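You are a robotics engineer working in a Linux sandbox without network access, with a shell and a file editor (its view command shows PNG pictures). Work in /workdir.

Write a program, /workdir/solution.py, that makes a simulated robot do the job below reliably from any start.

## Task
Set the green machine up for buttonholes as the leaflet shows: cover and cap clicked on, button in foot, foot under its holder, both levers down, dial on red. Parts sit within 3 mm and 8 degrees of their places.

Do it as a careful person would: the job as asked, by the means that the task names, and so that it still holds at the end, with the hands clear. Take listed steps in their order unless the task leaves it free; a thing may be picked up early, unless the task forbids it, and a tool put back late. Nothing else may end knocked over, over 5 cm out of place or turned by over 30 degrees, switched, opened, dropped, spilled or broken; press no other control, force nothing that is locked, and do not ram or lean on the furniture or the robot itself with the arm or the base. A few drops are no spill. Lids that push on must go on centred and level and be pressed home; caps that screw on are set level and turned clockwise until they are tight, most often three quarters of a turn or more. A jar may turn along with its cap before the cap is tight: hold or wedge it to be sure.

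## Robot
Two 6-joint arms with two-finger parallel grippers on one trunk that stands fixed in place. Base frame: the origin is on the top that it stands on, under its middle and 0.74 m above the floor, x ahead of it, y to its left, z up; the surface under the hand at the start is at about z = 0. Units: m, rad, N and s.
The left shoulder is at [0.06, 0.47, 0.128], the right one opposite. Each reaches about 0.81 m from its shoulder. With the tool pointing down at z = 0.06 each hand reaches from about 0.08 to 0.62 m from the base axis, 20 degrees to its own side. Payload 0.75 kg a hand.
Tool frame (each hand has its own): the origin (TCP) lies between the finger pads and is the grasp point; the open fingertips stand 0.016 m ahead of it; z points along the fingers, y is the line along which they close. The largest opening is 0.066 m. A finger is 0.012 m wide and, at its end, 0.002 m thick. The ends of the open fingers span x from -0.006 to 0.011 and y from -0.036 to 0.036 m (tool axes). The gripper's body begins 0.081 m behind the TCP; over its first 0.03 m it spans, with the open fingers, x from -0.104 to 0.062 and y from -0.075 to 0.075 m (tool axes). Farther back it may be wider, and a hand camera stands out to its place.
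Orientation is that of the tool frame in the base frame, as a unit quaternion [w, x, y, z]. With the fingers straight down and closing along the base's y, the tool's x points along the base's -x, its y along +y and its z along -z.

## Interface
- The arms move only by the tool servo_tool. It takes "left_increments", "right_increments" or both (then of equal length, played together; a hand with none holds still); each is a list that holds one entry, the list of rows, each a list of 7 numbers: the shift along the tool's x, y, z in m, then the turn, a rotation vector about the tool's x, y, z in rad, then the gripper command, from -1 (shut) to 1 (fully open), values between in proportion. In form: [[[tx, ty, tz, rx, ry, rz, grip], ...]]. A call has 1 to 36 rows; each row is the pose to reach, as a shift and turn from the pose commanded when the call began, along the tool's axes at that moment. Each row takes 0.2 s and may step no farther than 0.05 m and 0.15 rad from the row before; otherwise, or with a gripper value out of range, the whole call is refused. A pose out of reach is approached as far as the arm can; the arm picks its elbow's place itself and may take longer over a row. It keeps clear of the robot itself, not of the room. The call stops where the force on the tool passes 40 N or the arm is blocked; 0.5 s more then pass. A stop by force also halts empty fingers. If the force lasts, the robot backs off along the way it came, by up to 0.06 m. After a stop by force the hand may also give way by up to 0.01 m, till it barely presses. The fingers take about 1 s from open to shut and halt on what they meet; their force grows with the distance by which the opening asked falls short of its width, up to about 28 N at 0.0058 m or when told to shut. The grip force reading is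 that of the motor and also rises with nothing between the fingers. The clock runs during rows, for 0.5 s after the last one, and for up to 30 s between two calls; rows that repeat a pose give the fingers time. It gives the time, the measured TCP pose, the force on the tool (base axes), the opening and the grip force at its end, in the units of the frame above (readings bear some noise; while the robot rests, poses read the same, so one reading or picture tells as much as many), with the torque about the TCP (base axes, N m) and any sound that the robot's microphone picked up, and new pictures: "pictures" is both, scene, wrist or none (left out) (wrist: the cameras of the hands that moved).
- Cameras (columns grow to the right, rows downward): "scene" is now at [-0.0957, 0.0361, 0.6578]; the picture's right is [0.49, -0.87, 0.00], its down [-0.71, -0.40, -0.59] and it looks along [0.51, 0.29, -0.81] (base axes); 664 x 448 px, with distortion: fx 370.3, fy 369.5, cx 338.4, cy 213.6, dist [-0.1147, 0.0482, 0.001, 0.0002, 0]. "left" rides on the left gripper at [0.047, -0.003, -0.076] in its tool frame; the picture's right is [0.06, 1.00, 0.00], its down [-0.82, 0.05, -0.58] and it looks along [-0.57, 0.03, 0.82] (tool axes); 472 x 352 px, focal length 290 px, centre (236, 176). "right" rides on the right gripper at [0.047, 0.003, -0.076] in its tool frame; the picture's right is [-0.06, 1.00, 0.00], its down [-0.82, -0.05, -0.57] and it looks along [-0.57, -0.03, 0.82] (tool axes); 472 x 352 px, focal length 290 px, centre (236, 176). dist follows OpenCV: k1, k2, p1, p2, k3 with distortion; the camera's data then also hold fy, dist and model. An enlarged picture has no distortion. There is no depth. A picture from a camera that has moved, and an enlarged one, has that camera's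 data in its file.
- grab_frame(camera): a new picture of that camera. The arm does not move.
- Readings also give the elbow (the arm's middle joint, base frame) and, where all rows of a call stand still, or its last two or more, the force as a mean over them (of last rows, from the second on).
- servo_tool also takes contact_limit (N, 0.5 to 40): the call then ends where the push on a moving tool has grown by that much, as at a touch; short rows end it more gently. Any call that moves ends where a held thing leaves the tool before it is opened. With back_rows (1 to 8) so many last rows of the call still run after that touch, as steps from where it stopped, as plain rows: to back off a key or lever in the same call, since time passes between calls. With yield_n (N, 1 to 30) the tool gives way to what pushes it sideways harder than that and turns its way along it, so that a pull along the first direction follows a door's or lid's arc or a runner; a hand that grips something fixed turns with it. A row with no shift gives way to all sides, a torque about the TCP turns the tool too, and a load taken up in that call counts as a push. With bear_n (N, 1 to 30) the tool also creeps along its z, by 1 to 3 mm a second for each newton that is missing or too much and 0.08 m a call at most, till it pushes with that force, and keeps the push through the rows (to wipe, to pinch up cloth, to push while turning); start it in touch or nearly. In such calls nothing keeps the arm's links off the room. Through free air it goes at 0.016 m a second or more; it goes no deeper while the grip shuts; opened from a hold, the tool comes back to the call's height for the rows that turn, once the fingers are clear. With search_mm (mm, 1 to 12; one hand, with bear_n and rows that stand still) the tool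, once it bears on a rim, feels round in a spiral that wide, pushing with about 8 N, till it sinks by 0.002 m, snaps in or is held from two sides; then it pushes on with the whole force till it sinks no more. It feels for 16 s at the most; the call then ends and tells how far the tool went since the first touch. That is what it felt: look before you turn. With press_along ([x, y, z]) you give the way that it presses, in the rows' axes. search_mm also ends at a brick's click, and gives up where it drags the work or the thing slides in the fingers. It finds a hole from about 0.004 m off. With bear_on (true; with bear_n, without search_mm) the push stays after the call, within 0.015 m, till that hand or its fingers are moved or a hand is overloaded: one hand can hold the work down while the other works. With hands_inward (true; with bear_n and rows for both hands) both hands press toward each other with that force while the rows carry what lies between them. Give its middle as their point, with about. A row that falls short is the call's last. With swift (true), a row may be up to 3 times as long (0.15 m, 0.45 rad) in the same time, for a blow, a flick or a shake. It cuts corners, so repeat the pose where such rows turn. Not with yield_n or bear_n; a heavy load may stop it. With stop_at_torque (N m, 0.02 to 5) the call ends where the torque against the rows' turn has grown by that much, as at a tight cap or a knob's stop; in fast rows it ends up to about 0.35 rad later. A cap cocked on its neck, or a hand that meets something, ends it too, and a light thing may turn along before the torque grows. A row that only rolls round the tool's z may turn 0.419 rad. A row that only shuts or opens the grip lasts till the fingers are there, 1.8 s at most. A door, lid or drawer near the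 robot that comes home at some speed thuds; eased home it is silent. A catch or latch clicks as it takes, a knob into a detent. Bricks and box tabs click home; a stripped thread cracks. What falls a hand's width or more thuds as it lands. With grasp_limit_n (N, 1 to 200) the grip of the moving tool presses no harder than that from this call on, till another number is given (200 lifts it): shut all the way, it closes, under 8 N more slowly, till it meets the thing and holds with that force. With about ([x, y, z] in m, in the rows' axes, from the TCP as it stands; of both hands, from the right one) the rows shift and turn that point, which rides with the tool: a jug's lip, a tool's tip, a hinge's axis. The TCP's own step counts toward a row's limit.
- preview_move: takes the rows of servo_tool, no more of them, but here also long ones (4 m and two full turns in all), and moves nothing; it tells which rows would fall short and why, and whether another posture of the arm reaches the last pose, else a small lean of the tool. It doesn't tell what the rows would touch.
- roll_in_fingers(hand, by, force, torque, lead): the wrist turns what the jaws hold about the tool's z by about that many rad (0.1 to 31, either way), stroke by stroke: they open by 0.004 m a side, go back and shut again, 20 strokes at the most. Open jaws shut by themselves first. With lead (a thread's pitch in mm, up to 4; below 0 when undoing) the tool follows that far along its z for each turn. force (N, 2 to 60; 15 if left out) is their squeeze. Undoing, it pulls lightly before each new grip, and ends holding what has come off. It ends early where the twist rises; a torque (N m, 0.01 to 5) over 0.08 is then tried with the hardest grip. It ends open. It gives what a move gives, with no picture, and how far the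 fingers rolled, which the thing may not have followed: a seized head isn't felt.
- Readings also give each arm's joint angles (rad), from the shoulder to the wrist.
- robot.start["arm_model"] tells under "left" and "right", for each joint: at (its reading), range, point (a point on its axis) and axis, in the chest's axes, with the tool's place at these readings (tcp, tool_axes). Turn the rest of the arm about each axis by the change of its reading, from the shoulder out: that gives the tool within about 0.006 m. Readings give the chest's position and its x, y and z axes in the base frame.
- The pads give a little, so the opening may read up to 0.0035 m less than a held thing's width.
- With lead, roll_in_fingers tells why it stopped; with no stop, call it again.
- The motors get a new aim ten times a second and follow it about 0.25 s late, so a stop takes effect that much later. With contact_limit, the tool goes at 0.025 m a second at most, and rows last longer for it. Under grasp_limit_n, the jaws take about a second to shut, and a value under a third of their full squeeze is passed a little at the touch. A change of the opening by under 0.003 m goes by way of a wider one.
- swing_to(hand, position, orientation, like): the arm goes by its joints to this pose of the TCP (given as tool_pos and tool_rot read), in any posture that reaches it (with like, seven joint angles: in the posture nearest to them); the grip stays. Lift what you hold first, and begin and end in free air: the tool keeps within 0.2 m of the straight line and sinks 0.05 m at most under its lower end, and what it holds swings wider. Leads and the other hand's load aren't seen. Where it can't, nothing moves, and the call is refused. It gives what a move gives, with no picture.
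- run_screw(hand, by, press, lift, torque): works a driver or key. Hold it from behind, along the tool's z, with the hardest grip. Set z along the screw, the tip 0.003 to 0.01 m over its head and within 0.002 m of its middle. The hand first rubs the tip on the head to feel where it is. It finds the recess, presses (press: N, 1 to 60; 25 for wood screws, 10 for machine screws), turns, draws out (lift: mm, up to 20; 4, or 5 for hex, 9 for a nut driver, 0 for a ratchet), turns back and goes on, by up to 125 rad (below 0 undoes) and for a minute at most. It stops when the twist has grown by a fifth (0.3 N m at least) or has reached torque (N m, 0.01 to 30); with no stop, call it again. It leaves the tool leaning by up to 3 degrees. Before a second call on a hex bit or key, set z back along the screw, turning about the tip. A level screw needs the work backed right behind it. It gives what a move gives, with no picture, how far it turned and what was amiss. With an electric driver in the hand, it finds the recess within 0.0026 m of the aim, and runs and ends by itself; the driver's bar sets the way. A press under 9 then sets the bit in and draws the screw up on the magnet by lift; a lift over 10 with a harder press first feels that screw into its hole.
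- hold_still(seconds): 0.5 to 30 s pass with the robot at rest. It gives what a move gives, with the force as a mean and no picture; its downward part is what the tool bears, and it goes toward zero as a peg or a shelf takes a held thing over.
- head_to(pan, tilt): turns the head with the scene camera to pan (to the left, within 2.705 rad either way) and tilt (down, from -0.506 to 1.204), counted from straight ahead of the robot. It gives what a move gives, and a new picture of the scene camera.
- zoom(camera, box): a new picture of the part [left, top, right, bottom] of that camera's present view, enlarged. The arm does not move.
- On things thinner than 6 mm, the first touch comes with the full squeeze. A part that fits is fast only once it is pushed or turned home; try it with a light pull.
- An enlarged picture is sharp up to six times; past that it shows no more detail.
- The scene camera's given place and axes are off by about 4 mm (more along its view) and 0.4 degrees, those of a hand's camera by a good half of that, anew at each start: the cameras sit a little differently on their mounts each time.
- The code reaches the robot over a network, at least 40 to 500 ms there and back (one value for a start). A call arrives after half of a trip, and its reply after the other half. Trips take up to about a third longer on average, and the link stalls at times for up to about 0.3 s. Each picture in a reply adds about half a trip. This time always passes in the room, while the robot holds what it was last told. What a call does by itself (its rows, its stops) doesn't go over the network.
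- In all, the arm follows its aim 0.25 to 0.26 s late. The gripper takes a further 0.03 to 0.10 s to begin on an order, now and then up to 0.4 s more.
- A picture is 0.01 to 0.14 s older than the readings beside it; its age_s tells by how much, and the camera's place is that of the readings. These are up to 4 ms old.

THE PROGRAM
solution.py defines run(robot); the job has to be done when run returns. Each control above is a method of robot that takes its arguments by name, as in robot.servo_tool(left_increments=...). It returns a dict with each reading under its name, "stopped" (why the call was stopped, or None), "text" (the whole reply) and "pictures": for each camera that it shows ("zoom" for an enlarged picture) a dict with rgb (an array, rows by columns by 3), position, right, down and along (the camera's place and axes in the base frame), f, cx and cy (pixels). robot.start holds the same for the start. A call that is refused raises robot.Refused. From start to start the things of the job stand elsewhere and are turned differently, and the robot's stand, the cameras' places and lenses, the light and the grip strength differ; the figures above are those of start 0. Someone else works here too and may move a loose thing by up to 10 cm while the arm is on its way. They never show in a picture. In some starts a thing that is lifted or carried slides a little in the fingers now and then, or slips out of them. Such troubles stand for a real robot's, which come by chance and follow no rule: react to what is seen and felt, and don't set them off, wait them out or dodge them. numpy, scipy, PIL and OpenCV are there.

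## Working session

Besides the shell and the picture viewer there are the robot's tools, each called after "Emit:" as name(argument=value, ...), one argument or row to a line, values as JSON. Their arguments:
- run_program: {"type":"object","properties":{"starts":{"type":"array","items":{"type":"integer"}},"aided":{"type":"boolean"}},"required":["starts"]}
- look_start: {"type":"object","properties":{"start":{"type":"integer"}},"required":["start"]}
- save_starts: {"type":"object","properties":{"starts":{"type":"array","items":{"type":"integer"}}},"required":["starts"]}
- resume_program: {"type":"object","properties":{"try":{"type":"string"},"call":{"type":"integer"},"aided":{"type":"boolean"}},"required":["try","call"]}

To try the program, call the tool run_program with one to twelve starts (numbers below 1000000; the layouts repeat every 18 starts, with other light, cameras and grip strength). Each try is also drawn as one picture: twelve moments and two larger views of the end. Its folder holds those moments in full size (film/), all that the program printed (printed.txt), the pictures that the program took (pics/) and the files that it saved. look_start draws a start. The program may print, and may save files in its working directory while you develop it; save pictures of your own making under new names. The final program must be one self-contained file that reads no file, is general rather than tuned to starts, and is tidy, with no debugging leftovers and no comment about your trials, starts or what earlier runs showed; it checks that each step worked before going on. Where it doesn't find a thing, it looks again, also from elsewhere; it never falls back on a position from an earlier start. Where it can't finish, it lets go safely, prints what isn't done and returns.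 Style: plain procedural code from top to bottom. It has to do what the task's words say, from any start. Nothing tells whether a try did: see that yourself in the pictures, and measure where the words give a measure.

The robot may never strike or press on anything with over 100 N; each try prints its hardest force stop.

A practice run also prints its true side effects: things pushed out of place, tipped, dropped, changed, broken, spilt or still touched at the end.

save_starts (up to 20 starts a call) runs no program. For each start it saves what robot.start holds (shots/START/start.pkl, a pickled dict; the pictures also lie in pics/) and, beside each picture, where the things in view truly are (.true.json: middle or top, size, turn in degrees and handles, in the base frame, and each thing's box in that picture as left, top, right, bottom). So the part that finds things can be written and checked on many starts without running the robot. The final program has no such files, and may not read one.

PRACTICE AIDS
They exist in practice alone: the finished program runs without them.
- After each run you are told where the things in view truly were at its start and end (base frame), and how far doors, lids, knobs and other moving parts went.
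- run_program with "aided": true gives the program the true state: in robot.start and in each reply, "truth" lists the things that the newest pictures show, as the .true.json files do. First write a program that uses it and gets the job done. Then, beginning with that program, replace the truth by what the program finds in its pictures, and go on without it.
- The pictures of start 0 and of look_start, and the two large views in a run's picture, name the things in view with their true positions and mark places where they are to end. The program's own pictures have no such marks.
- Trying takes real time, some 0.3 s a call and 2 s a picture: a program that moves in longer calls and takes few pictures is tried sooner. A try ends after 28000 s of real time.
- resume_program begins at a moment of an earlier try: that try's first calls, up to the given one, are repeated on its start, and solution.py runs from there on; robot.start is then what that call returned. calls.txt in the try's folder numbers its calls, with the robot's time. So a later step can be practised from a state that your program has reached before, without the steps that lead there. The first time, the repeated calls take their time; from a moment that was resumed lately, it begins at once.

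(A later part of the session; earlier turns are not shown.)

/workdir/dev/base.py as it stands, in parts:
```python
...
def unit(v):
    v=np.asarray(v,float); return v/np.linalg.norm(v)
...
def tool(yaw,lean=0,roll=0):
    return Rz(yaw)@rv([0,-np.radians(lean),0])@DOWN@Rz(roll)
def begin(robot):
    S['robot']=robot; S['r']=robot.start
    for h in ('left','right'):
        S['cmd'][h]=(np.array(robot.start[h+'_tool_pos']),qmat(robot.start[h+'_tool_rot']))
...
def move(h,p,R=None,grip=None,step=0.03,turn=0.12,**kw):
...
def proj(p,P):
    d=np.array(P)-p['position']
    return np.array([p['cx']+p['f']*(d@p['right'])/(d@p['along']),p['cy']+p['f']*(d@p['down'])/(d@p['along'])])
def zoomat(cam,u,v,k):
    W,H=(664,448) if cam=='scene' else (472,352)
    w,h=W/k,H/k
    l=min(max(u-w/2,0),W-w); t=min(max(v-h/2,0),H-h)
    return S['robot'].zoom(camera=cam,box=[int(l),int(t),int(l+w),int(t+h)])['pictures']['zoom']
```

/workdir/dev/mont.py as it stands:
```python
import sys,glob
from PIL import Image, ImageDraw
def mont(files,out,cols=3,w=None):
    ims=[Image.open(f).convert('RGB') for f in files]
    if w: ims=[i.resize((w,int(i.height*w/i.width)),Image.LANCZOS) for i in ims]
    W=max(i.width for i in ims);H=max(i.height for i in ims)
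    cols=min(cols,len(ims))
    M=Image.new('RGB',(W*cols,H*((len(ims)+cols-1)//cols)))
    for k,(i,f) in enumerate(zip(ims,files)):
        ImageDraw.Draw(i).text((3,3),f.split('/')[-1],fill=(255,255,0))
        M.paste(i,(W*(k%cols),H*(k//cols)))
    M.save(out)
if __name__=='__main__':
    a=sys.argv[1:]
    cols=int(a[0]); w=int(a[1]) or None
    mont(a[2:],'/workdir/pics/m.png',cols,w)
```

View /workdir/pics/m.png

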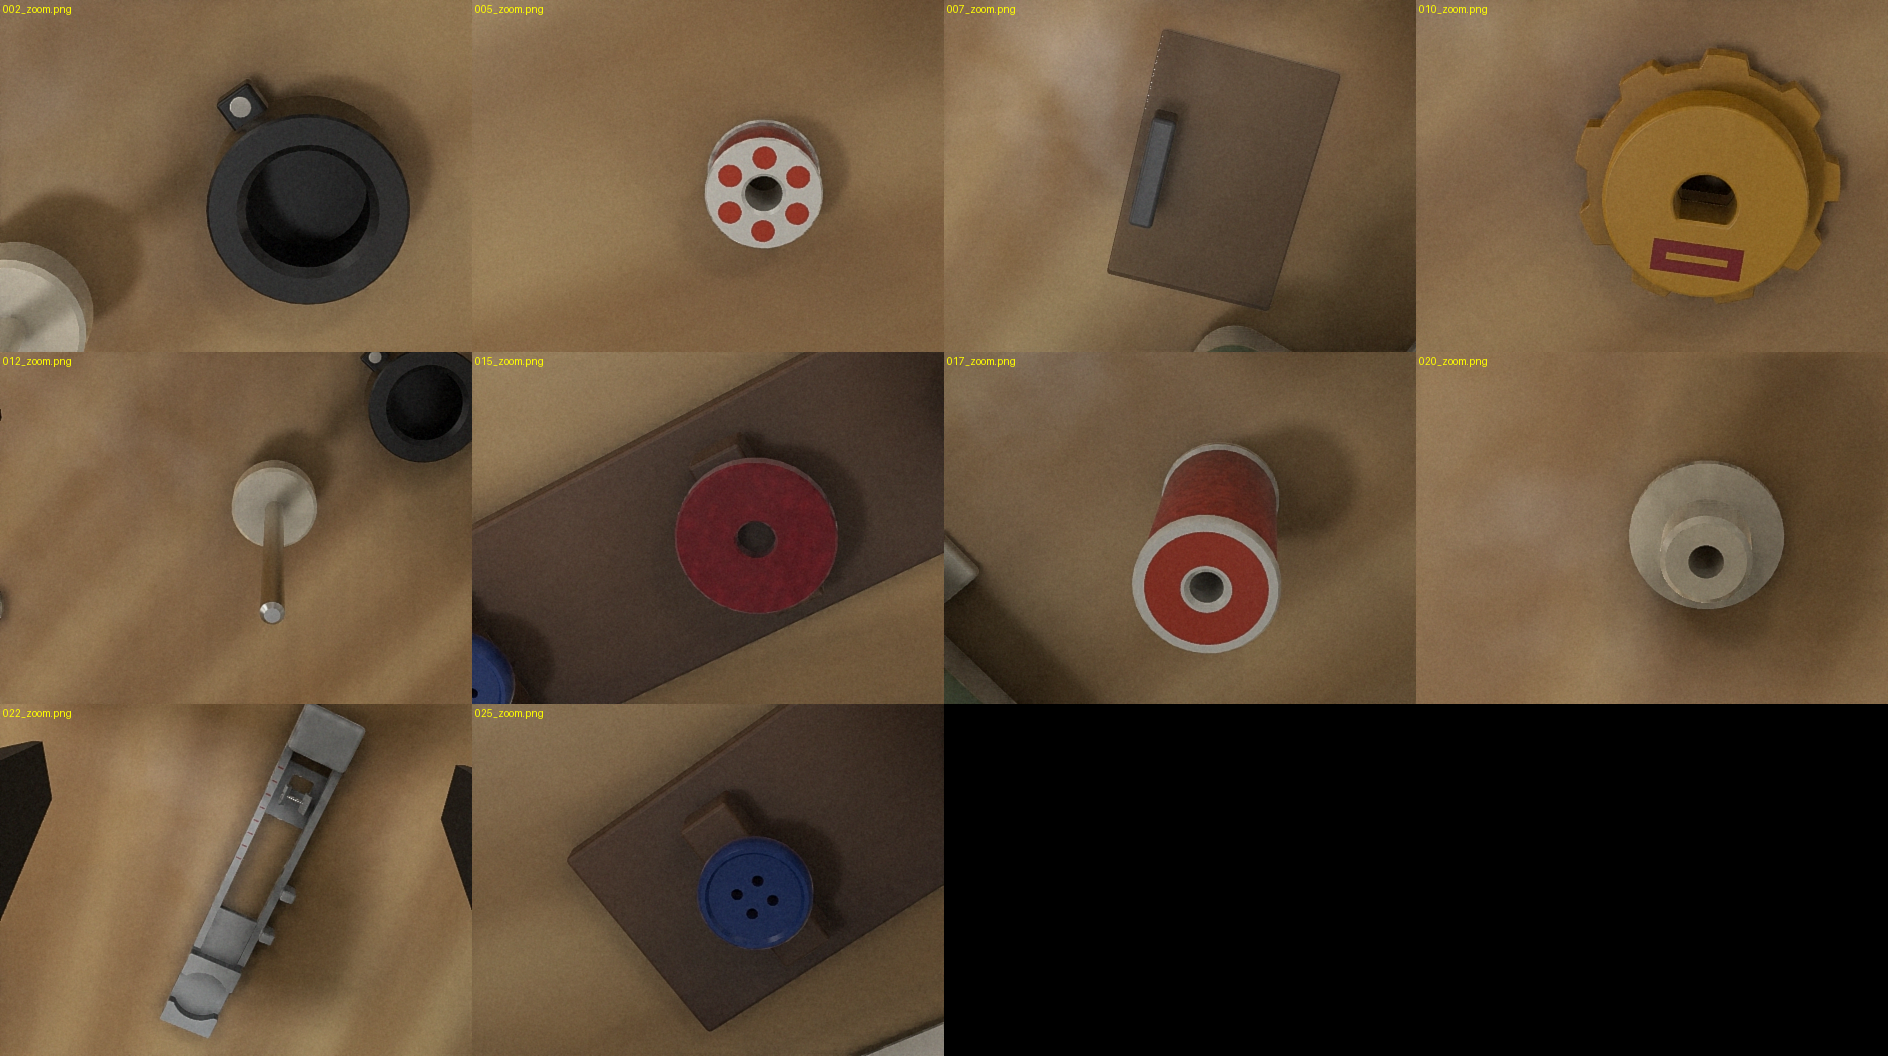

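```bash
cd /workdir
python3 -c "
import json,pickle
for s in range(18):
    d=json.load(open(f'shots/{s}/pics/000_scene.true.json'))
    T={t['name']:t for t in d['things']}
    p=pickle.load(open(f'shots/{s}/start.pkl','rb'))
    g=lambda n:(T[n]['centre'][:2]+[T[n].get('yaw')]) if n in T else None
    print(s,len(T),T['green pattern dial']['centre'],T['green pattern dial']['axis'],g('buttonhole leaflet'),g('small parts rest'),p['pictures']['scene']['f'],p['pictures']['scene']['rgb'].shape,p['pictures']['left']['f'], p['pictures']['left'].get('dist'),p['arm_model']['left']['point'][1])
"
python3 - <<'E'
import json,numpy as np
from PIL import Image,ImageDraw
import cv2
W=np.full((3*420,6*330,3),255,np.uint8)
for s in range(18):
    T={}
    for c in ('scene','left'):
        for t in json.load(open(f'/workdir/shots/{s}/pics/000_{c}.true.json'))['things']: T[t['name']]=t
    ox,oy=(s%6)*330,(s//6)*420
    f=lambda x,y:(int(ox+(0.6-y)*450),int(oy+(0.75-x)*450))
    cv2.circle(W,f(0.06,0.47),45,(0,0,0),1); cv2.circle(W,f(0,0),20,(0,0,0),1)
    d=T['green pattern dial']['centre']; dx,dy=d[0]-0.285,d[1]+0.162
    cv2.rectangle(W,f(0.275+dx,0.085+dy),f(0.415+dx,-0.12+dy),(0,160,0),1)
    for n,t in T.items():
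        if 'size' not in t: continue
        a=np.radians(t['yaw']);sx,sy=t['size'][:2];c=t['centre']
        P=[f(c[0]+i*sx/2*np.cos(a)-j*sy/2*np.sin(a),c[1]+i*sx/2*np.sin(a)+j*sy/2*np.cos(a)) for i,j in((1,1),(1,-1),(-1,-1),(-1,1))]
        cv2.polylines(W,[np.array(P)],True,(255,0,0) if 'spindle' in n or 'silk' in n else (0,0,200),1)
        cv2.putText(W,n.split()[-1][:4],P[0],0,0.35,(0,0,0))
    cv2.putText(W,str(s),(ox+5,oy+20),0,0.6,(0,0,0))
Image.fromarray(W).save('/workdir/pics/m.png')
E
```

```text
0 16 [0.285, -0.162, 0.156] [1.0, 0.0, 0.0] [0.577, 0.299, -91.0] [0.363, 0.36, -81.0] 370.3 (448, 664, 3) 289.9 None [0.06, 0.47, 0.0]
1 16 [0.285, -0.162, 0.156] [1.0, 0.0, 0.0] [0.559, 0.307, -91.0] [0.41, 0.329, -81.0] 382.6 (448, 664, 3) 289.9 None [0.06, 0.47, 0.0]
2 16 [0.285, -0.162, 0.156] [1.0, 0.0, 0.0] [0.571, 0.312, -90.0] [0.376, 0.283, -93.0] 384.3 (448, 664, 3) 289.9 None [0.06, 0.47, 0.0]
3 16 [0.285, -0.162, 0.156] [1.0, 0.0, 0.0] [0.533, 0.247, -86.0] [0.375, 0.34, -87.0] 330.4 (448, 664, 3) 289.9 None [0.06, 0.47, 0.0]
4 16 [0.335, -0.112, 0.156] [1.0, 0.0, 0.0] [0.621, 0.362, -90.0] [0.448, 0.299, -100.0] 311.7 (448, 664, 3) 289.9 None [0.06, 0.47, 0.0]
5 15 [0.335, -0.112, 0.156] [1.0, 0.0, 0.0] None [0.396, 0.41, -99.0] 364.7 (448, 664, 3) 289.9 None [0.06, 0.47, 0.0]
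6 15 [0.285, -0.162, 0.156] [1.0, 0.0, 0.0] [0.543, 0.193, -84.0] [0.348, 0.307, -72.0] 332.7 (448, 664, 3) 289.9 None [0.06, 0.47, 0.0]
7 14 [0.285, -0.162, 0.156] [1.0, 0.0, 0.0] [0.576, 0.294, -91.0] [0.382, 0.317, -90.0] 282.1 (448, 664, 3) 289.9 None [0.06, 0.47, 0.0]
8 14 [0.285, -0.162, 0.156] [1.0, 0.0, 0.0] [0.56, 0.292, -87.0] [0.365, 0.32, -96.0] 283.4 (448, 664, 3) 289.9 None [0.06, 0.47, 0.0]
9 16 [0.285, -0.162, 0.156] [1.0, 0.0, 0.0] [0.555, 0.259, -96.0] [0.37, 0.306, -103.0] 385.6 (448, 664, 3) 289.9 None [0.06, 0.47, 0.0]
10 16 [0.335, -0.112, 0.156] [1.0, 0.0, 0.0] [0.628, 0.349, -89.0] [0.46, 0.355, -75.0] 283.4 (448, 664, 3) 289.9 None [0.06, 0.47, 0.0]
11 16 [0.285, -0.162, 0.156] [1.0, 0.0, 0.0] [0.554, 0.208, -86.0] [0.391, 0.318, -87.0] 319.9 (448, 664, 3) 289.9 None [0.06, 0.47, 0.0]
12 15 [0.285, -0.162, 0.156] [1.0, 0.0, 0.0] [0.571, 0.312, -90.0] [0.382, 0.296, -86.0] 288.8 (448, 664, 3) 289.9 None [0.06, 0.47, 0.0]
13 16 [0.285, -0.162, 0.156] [1.0, 0.0, 0.0] [0.554, 0.278, -90.0] [0.373, 0.333, -80.0] 340.4 (448, 664, 3) 289.9 None [0.06, 0.47, 0.0]
14 16 [0.285, -0.162, 0.156] [1.0, 0.0, 0.0] [0.556, 0.297, -89.0] [0.414, 0.344, -89.0] 377.2 (448, 664, 3) 289.9 None [0.06, 0.47, 0.0]
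15 14 [0.285, -0.162, 0.156] [1.0, 0.0, 0.0] [0.583, 0.304, -90.0] [0.382, 0.299, -73.0] 300.8 (448, 664, 3) 289.9 None [0.06, 0.47, 0.0]
16 15 [0.335, -0.162, 0.156] [1.0, 0.0, 0.0] [0.6, 0.285, -98.0] [0.432, 0.317, -90.0] 291.7 (448, 664, 3) 289.9 None [0.06, 0.47, 0.0]
17 13 [0.285, -0.162, 0.156] [1.0, 0.0, 0.0] None [0.381, 0.303, -81.0] 301.5 (448, 664, 3) 289.9 None [0.06, 0.47, 0.0]
```

View /workdir/pics/m.png

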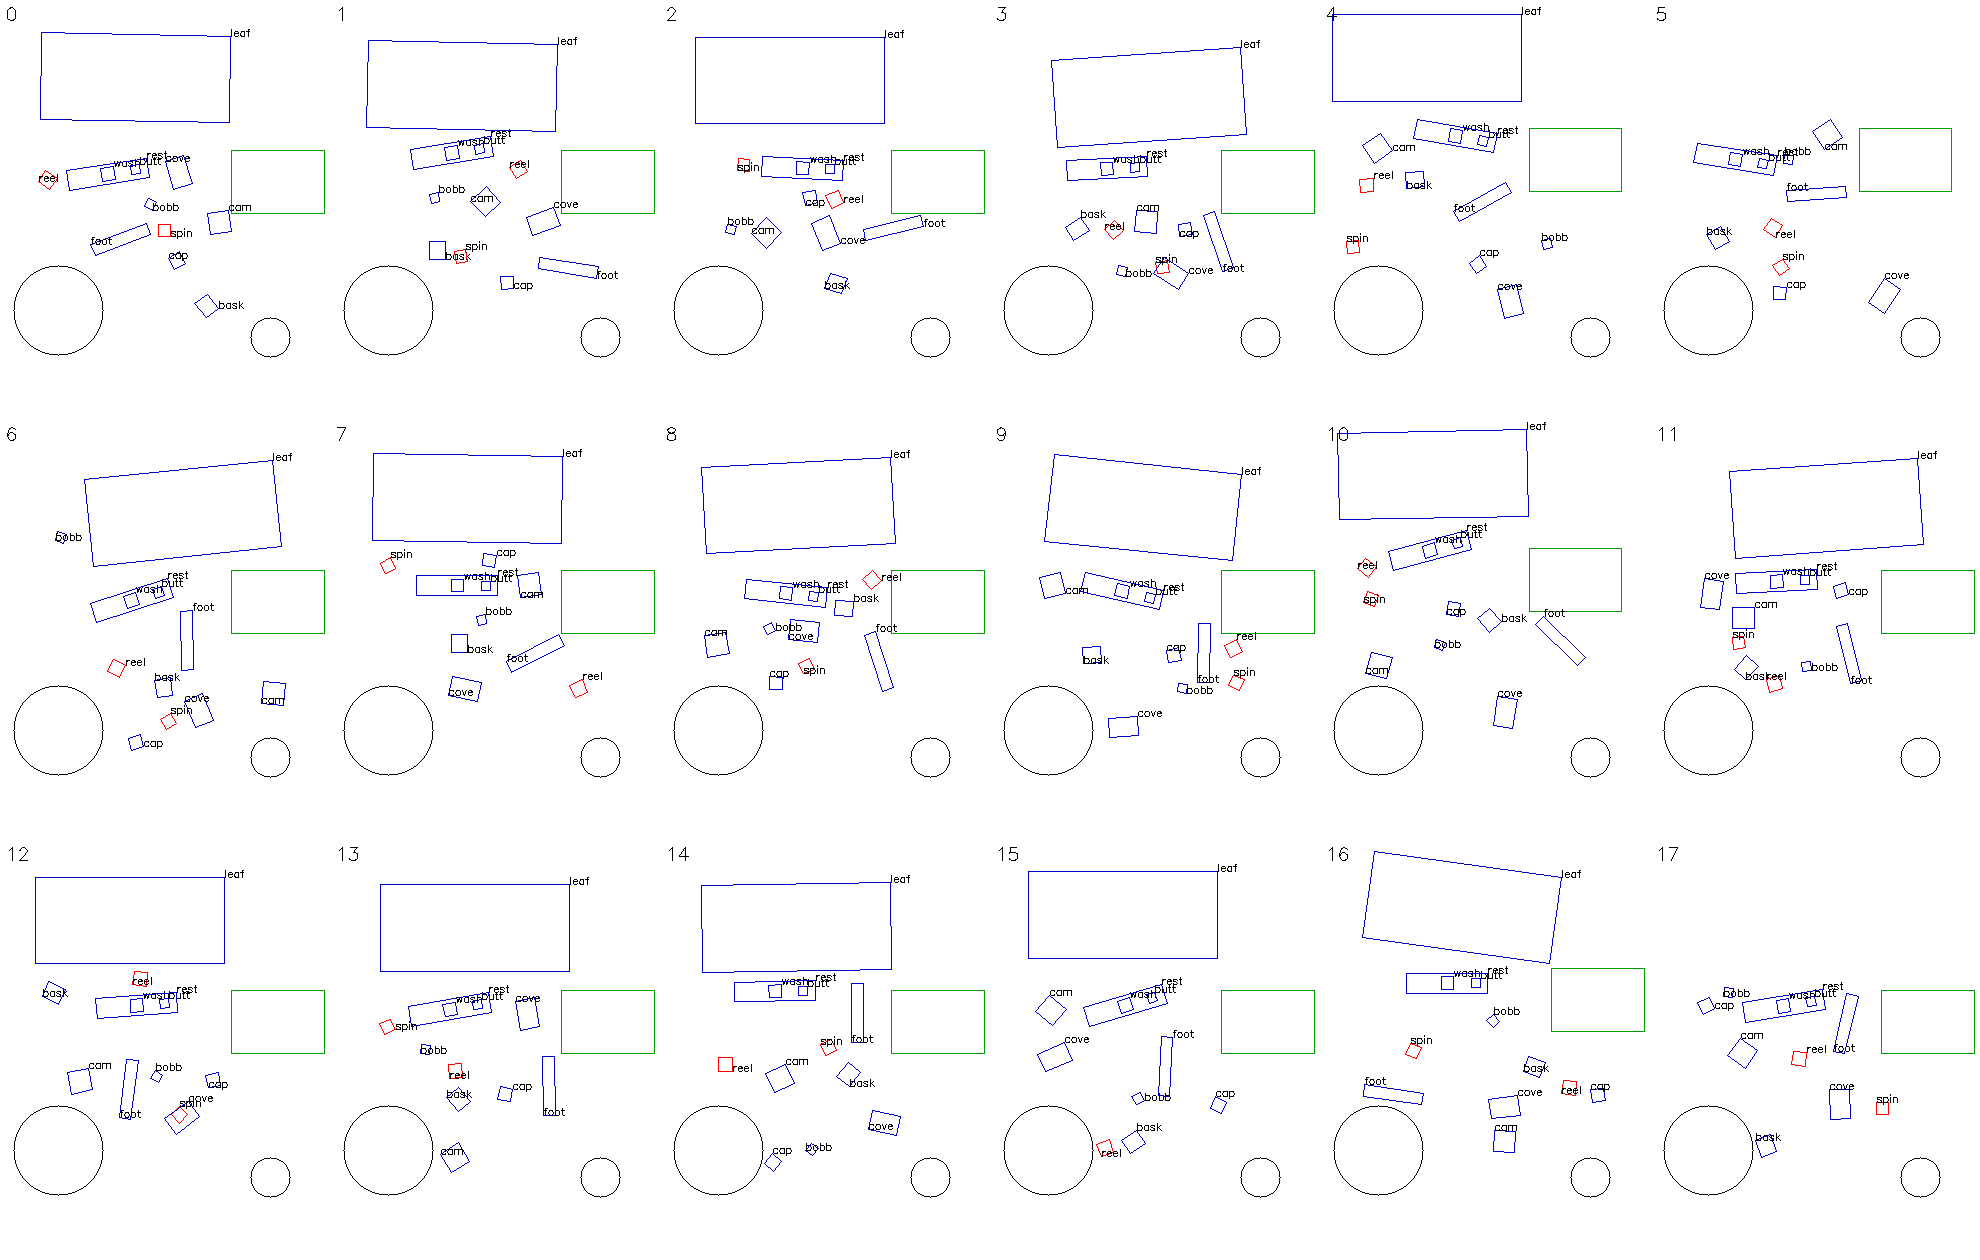

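```bash
cd /workdir
cat >> dev/base.py <<'E'
CAMP={'left':np.array([0.047,-0.003,-0.076]),'right':np.array([0.047,0.003,-0.076])}
CAMA={'left':unit([-0.57,0.03,0.82]),'right':unit([-0.57,-0.03,0.82])}
def viewpose(h,c,yaw,lean,dist):
    R=tool(yaw,lean)
    return np.array(c)-R@CAMA[h]*dist-R@CAMP[h],R
E
cat > dev/t.py <<'E'
def run(robot):
    begin(robot)
    T={t['name']:t for t in robot.start['truth']}
    off=np.array(T['green pattern dial']['centre'])-[0.285,-0.162,0.156]
    def look(h,c,yaw,lean,dist,zs):
        p,R=viewpose(h,np.array(c)+off,yaw,lean,dist)
        r=move(h,p,R,pictures='wrist')
        for z in zs: zoomat(h,*z)
    if off[0]<0.01:
        r=robot.head_to(pan=0.0,tilt=0.9)
        p=r['pictures']['scene']
        for P,k in (([0.35,-0.05,0.12],2.5),([0.33,0.032,0.09],6),([0.35,-0.1,0.21],4)):
            zoomat('scene',*proj(p,P),k)
        look('right',[0.35,-0.13,0.21],50,0,0.27,[(236,176,2)])
        look('right',[0.33,-0.10,0.19],30,30,0.27,[(236,176,2)])
        look('right',[0.30,-0.13,0.14],25,50,0.26,[(236,176,2)])
        look('right',[0.33,0.0,0.11],40,50,0.28,[(236,176,2)])
        look('right',[0.32,0.03,0.08],45,25,0.28,[(236,176,3)])
        move('right',[0.15,-0.3,0.25],tool(40,30))
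        move('left',[0.22,0.2,0.25],tool(-30,20))
        look('left',[0.31,0.03,0.07],-35,0,0.25,[(236,176,3)])
        look('left',[0.32,0.03,0.09],-20,35,0.25,[(236,176,3)])
        look('left',[0.34,0.03,0.11],-60,35,0.25,[(236,176,2.5)])
        look('left',[0.35,0.03,0.11],-88,45,0.25,[(236,176,2.5)])
        look('left',[0.35,0.03,0.09],-88,5,0.25,[(236,176,2.5)])
        move('left',[0.3,0.17,0.3],tool(-60,20))
        look('left',[0.35,-0.03,0.21],-60,25,0.27,[(236,176,2)])
    else:
        off*=0
        for n in ['long spool spindle','reel cap','silk reel','black bobbin basket','yellow buttonhole cam','smoked well cover','grey sliding foot','red felt washer']:
            c=np.array(T[n]['centre'])
            yaw=np.degrees(np.arctan2(c[1]-0.47,c[0]-0.06))
            r=robot.zoom(camera='scene',box=[int(v) for v in np.r_[proj(robot.start['pictures']['scene'],c)-[45,30],proj(robot.start['pictures']['scene'],c)+[45,30]]]) if n in('long spool spindle',) else None
        c=np.array(T['grey sliding foot']['centre'])
        look('left',c,-45,-20,0.22,[(236,176,2)])
        look('left',c,-20,25,0.22,[(236,176,2)])
        look('left',c,-88,30,0.22,[(236,176,3)])
        move('left',[0.25,0.3,0.3],tool(-45,0))
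        move('right',[0.2,-0.2,0.2],tool(80,30))
        look('right',T['smoked well cover']['centre'],90,40,0.25,[(236,176,4)])
        look('right',T['long spool spindle']['centre'],85,50,0.42,[(236,176,4),(236,176,6)])
E
cat dev/base.py dev/t.py > solution.py
```

```text
(no output)
```

Emit:
run_program(
  starts=[6,5],
  aided=true,
)

```text
start 6: the program ran to its end; ended at 37 s after 29 calls; force stops 0; side effects: none; picture: runs/005_start6/film.png
truly, at the start (base frame, m): black bobbin basket middle [0.155, 0.236, 0.007], turned 9.0 degrees; plastic bobbin middle [0.489, 0.465, 0.006], turned 74.0 degrees; yellow buttonhole cam middle [0.142, -0.008, 0.008], turned 85.0 degrees; long spool spindle middle [0.079, 0.225, 0.045], turned -59.0 degrees; red felt washer middle [0.348, 0.307, 0.016], turned -72.0 degrees; silk reel middle [0.197, 0.341, 0.027], turned -117.0 degrees; grey sliding foot middle [0.26, 0.185, 0.005], turned -89.0 degrees; coat button middle [0.367, 0.248, 0.017], turned -72.0 degrees; smoked well cover middle [0.104, 0.158, 0.006], turned 23.0 degrees; reel cap middle [0.033, 0.298, 0.008], turned -163.0 degrees; green pattern dial middle [0.285, -0.162, 0.156], turned to -60.0 degrees (shut -60.0, open 60.0); small parts rest middle [0.348, 0.307, 0.01], turned -72.0 degrees; red trip lever middle [0.383, 0.057, 0.132], slid to 0.0 (shut 0.0, open 0.036); spare machine foot holder middle [0.353, 0.032, 0.114], slid to 0.0 (shut 0.0, open 0.009); buttonhole leaflet middle [0.543, 0.193, 0.133], turned -84.0 degrees
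truly, at the end (base frame, m): black bobbin basket middle [0.155, 0.236, 0.007], turned 9.0 degrees; plastic bobbin middle [0.489, 0.465, 0.006], turned 74.0 degrees; yellow buttonhole cam middle [0.142, -0.008, 0.008], turned 85.0 degrees; long spool spindle middle [0.079, 0.225, 0.045], turned -59.0 degrees; red felt washer middle [0.348, 0.307, 0.016], turned -72.0 degrees; silk reel middle [0.197, 0.341, 0.027], turned -117.0 degrees; grey sliding foot middle [0.26, 0.185, 0.005], turned -89.0 degrees; coat button middle [0.367, 0.248, 0.017], turned -72.0 degrees; smoked well cover middle [0.104, 0.158, 0.006], turned 23.0 degrees; reel cap middle [0.033, 0.298, 0.008], turned -163.0 degrees; red trip lever middle [0.383, 0.057, 0.132], slid to 0.0 (shut 0.0, open 0.036); cream lifter lever middle [0.326, -0.038, 0.153], turned to 0.0 degrees (shut 0.0, open 55.0); green pattern dial middle [0.285, -0.162, 0.156], turned to -60.0 degrees (shut -60.0, open 60.0); spare machine foot holder middle [0.353, 0.032, 0.114], slid to 0.0 (shut 0.0, open 0.009); buttonhole leaflet middle [0.543, 0.193, 0.133], turned -84.0 degrees; small parts rest middle [0.348, 0.307, 0.01], turned -72.0 degrees
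truly, parts that move: green pattern dial turns from -60 (shut) to 60 (open) degrees: -60 at the start, -60 to -60 on the way, -60 at the end; red trip lever slides from 0 (shut) to 36 (open) mm: 0 at the start, 0 to 0 on the way, 0 at the end; spare machine foot holder slides from 0 (shut) to 9 (open) mm: 0 at the start, 0 to 0 on the way, 0 at the end; cream lifter lever turns from 0 (shut) to 55 (open) degrees: 0 at the start, 0 to 0 on the way, 0 at the end
move right [ 0.277 -0.209  0.356] err [ 0.6 -1.6 -0.3] [-0.6 -0.1 -0.4] None [-6.9, -6.9, -10.2]
move right [ 0.184 -0.178  0.263] err [ 0.7  0.2 -5.6] [-1.1 -0.3 -0.3] None [1.0, 8.5, 4.5]
move right [ 0.144 -0.198  0.151] err [ 4.9 -1.1  0.5] [-0.2 -0.5 -0.5] None [-1.0, 0.3, 4.7]
move right [ 0.181 -0.118  0.122] err [ 1.1 -6.8 -6.1] [-0.8 -0.4 -0.3] None [-1.2, -7.8, 1.9]
move right [ 0.198 -0.084  0.172] err [-1.3 -4.3 -4.9] [-0.9 -0.7  0.2] None [-1.9, -8.6, -2.7]
move right [ 0.15 -0.3   0.25] err [-1.4  1.6 -1.8] [-0.4 -0.4 -0.1] None [3.3, 4.0, 3.6]
move left [0.22 0.2  0.25] err [-0.7  0.5  4.7] [-0.4 -0.2  0.2] None [1.4, -0.9, 6.1]
move left [0.229 0.081 0.199] err [-1.7  0.8 -0.5] [ 0.3 -0.2 -0. ] None [-6.6, 12.0, -5.8]
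move left [0.175 0.078 0.141] err [ 2.2 -2.1  1.3] [ 0.3 -0.1  0.3] None [-0.2, -6.9, 2.5]
move left [0.26  0.16  0.161] err [ 0.9 -1.6 -2. ] [0.6 0.3 0.1] None [5.9, -9.5, 2.6]
move left [0.34  0.189 0.134] err [-3.3 -0.5 -1.1] [0.2 0.1 0.2] None [-9.0, 3.8, -0.9]
move left [0.342 0.136 0.21 ] err [-1.5  2.  -1.3] [0.1 0.2 0. ] None [-8.7, 10.0, -7.0]
move left [0.3  0.17 0.3 ] err [ 2.8 -0.6 -3.9] [0.6 0.6 0.1] None [6.3, -6.7, 3.0]
move left [0.266 0.105 0.297] err [-0.9  2.8 -2.5] [ 1.   0.4 -0.1] None [-3.9, 8.7, -6.6]

start 5: the program ran to its end; ended at 21 s after 14 calls; force stops 0; side effects: none; picture: runs/005_start5/film.png
truly, at the start (base frame, m): black bobbin basket middle [0.221, 0.449, 0.007], turned 30.0 degrees; plastic bobbin middle [0.396, 0.292, 0.006], turned -3.0 degrees; yellow buttonhole cam middle [0.451, 0.206, 0.008], turned 123.0 degrees; long spool spindle middle [0.156, 0.309, 0.045], turned -55.0 degrees; red felt washer middle [0.396, 0.41, 0.016], turned -99.0 degrees; silk reel middle [0.244, 0.326, 0.027], turned 147.0 degrees; grey sliding foot middle [0.319, 0.23, 0.005], turned 4.0 degrees; coat button middle [0.386, 0.349, 0.017], turned -99.0 degrees; smoked well cover middle [0.092, 0.079, 0.006], turned -34.0 degrees; reel cap middle [0.098, 0.312, 0.008], turned -91.0 degrees; red trip lever middle [0.433, 0.107, 0.132], slid to 0.0 (shut 0.0, open 0.036); green pattern dial middle [0.335, -0.112, 0.156], turned to -60.0 degrees (shut -60.0, open 60.0); spare machine foot holder middle [0.403, 0.082, 0.114], slid to 0.0 (shut 0.0, open 0.009); small parts rest middle [0.396, 0.41, 0.01], turned -99.0 degrees; cream lifter lever middle [0.376, 0.012, 0.153], turned to 0.0 degrees (shut 0.0, open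 55.0)
truly, at the end (base frame, m): black bobbin basket middle [0.221, 0.449, 0.007], turned 30.0 degrees; plastic bobbin middle [0.396, 0.292, 0.006], turned -3.0 degrees; yellow buttonhole cam middle [0.451, 0.206, 0.008], turned 123.0 degrees; long spool spindle middle [0.156, 0.309, 0.045], turned -55.0 degrees; red felt washer middle [0.396, 0.41, 0.016], turned -99.0 degrees; silk reel middle [0.285, 0.365, 0.027], turned 113.0 degrees; grey sliding foot middle [0.319, 0.23, 0.005], turned 4.0 degrees; coat button middle [0.386, 0.349, 0.017], turned -99.0 degrees; smoked well cover middle [0.092, 0.079, 0.006], turned -34.0 degrees; reel cap middle [0.098, 0.312, 0.008], turned -91.0 degrees; green pattern dial middle [0.335, -0.112, 0.156], turned to -60.0 degrees (shut -60.0, open 60.0); cream lifter lever middle [0.376, 0.012, 0.153], turned to 0.0 degrees (shut 0.0, open 55.0); spare machine foot holder middle [0.403, 0.082, 0.114], slid to 0.0 (shut 0.0, open 0.009); red trip lever middle [0.433, 0.107, 0.132], slid to 0.0 (shut 0.0, open 0.036); small parts rest middle [0.396, 0.41, 0.01], turned -99.0 degrees; buttonhole leaflet middle [0.609, 0.354, 0.133], turned -89.0 degrees
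truly, parts that move: red trip lever slides from 0 (shut) to 36 (open) mm: 0 at the start, 0 to 0 on the way, 0 at the end; green pattern dial turns from -60 (shut) to 60 (open) degrees: -60 at the start, -60 to -60 on the way, -60 at the end; spare machine foot holder slides from 0 (shut) to 9 (open) mm: 0 at the start, 0 to 0 on the way, 0 at the end; cream lifter lever turns from 0 (shut) to 55 (open) degrees: 0 at the start, 0 to 0 on the way, 0 at the end
move left [0.29  0.254 0.13 ] err [-0.1  0.6  2.5] [ 0.1 -0.   0.7] None [-0.8, 0.7, 4.0]
move left [0.209 0.266 0.067] err [ 1.7 -0.7  0.3] [ 0.8 -0.1  0.4] None [3.3, -8.2, 0.3]
move left [0.311 0.35  0.056] err [-2.7 -1.4 -0.1] [-0.2  0.3 -0.1] None [-7.8, -0.3, -0.5]
move left [0.25 0.3  0.3 ] err [ 1.1  0.3 -2.5] [ 0.   0.  -0.1] None [-5.7, 4.7, -8.0]
move right [ 0.2 -0.2  0.2] err [ 3.6 -2.7  0.4] [-0.5 -0.5 -0.2] None [1.0, 0.6, 5.9]
move right [ 0.087 -0.077  0.043] err [ 2.3 -2.  -2.9] [-0.7 -0.9  0.4] None [-1.6, -5.1, 1.7]
move right [ 0.118 -0.019  0.07 ] err [ 2.  -5.9 -5.6] [-1.1 -1.   0.1] None [-1.8, -8.1, 2.7]
```

```bash
cd /workdir; ls -lt --time-style=full-iso runs | head -4; cd runs/*_start6/pics; python3 /workdir/dev/mont.py 4 472 $(ls *_zoom.png | tail -11)
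```

```text
total 20
drwxr-xr-x 4 agent agent 4096 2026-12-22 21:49:00.838483129 +0000 005_start6
drwxr-xr-x 4 agent agent 4096 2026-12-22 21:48:42.230483965 +0000 005_start5
drwxr-xr-x 4 agent agent 4096 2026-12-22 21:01:19.774495934 +0000 004_start1
```

View /workdir/pics/m.png

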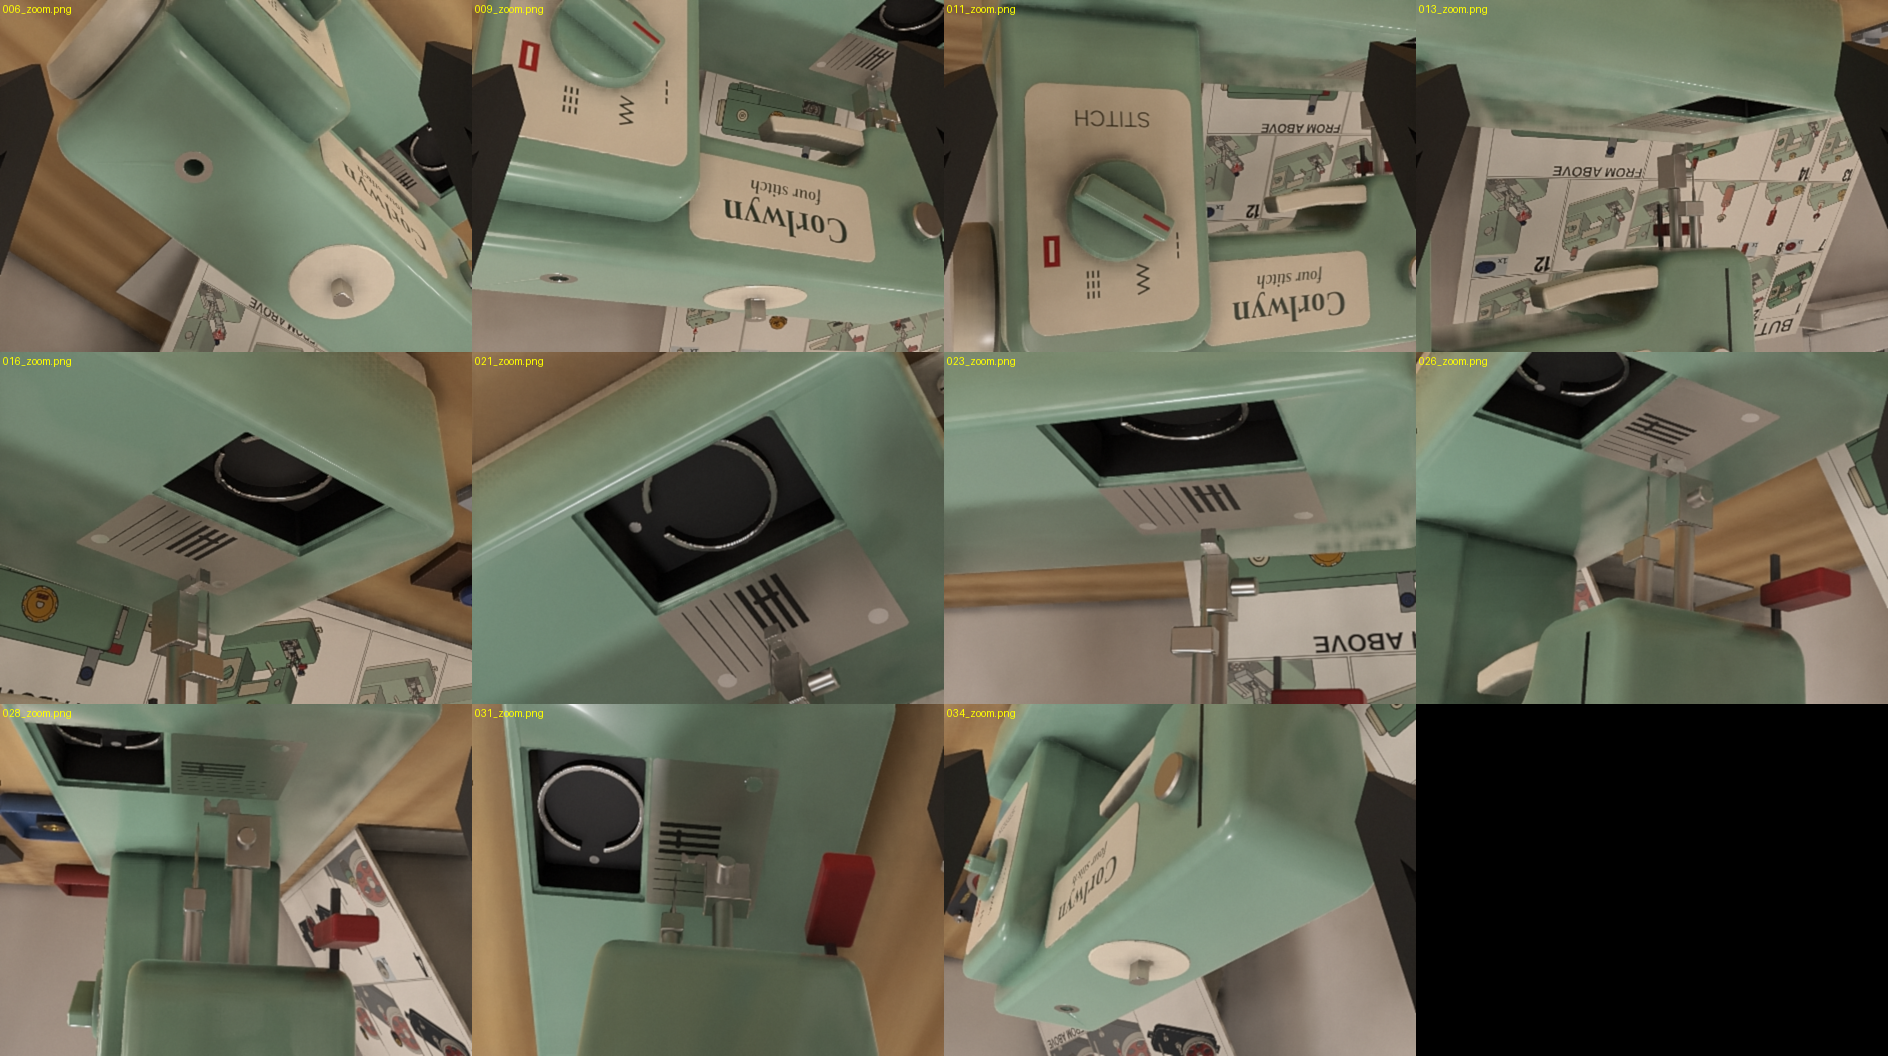

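```bash
cd /workdir; cd runs/005_start5/pics; python3 /workdir/dev/mont.py 3 660 $(ls *_zoom.png | tail -6)
```

```text
(no output)
```

View /workdir/pics/m.png

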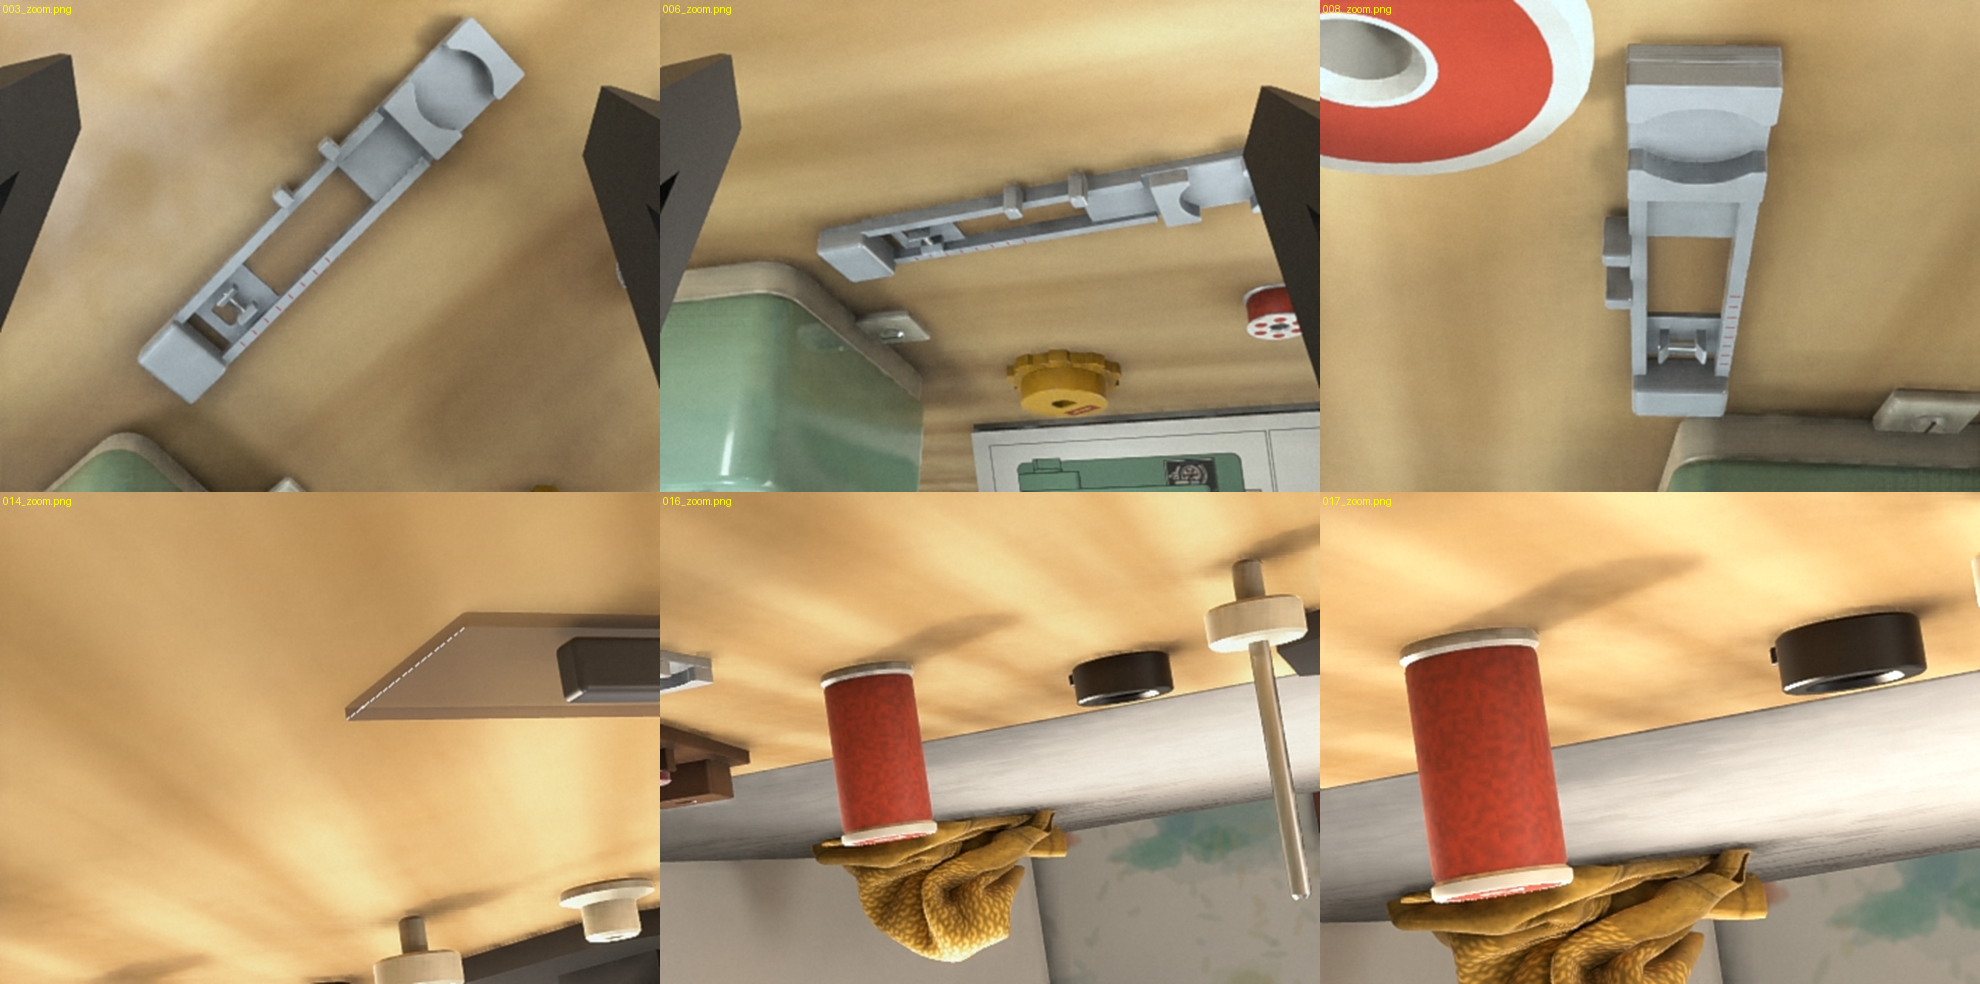

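```bash
cd /workdir
cd runs/005_start6/pics; ls *.png | tr '\n' ' '; cat 002_zoom.json 005_right.json; python3 /workdir/dev/mont.py 3 0 002_zoom.png 003_zoom.png 004_zoom.png
```

```text
000_left.png 000_right.png 000_scene.png 001_scene.png 002_zoom.png 003_zoom.png 004_zoom.png 005_right.png 006_zoom.png 007_right.png 009_zoom.png 010_right.png 011_zoom.png 012_right.png 013_zoom.png 015_right.png 016_zoom.png 020_left.png 021_zoom.png 022_left.png 023_zoom.png 024_left.png 026_zoom.png 027_left.png 028_zoom.png 029_left.png 031_zoom.png 033_left.png 034_zoom.png {"position": [-0.0837, 0.0001, 0.6611], "right": [0.001, -1.0, 0.0], "down": [-0.7834, -0.0008, -0.6216], "along": [0.6216, 0.0006, -0.7834], "f": 803.3, "cx": 271.6, "cy": 229.1, "age_s": 0.108}{"position": [0.2452, -0.2431, 0.4313], "right": [-0.7218, 0.6921, -0.0085], "down": [0.5646, 0.5956, 0.5714], "along": [0.4004, 0.4077, -0.8206], "f": 289.9, "cx": 236.0, "cy": 176.0, "age_s": 0.096}
```

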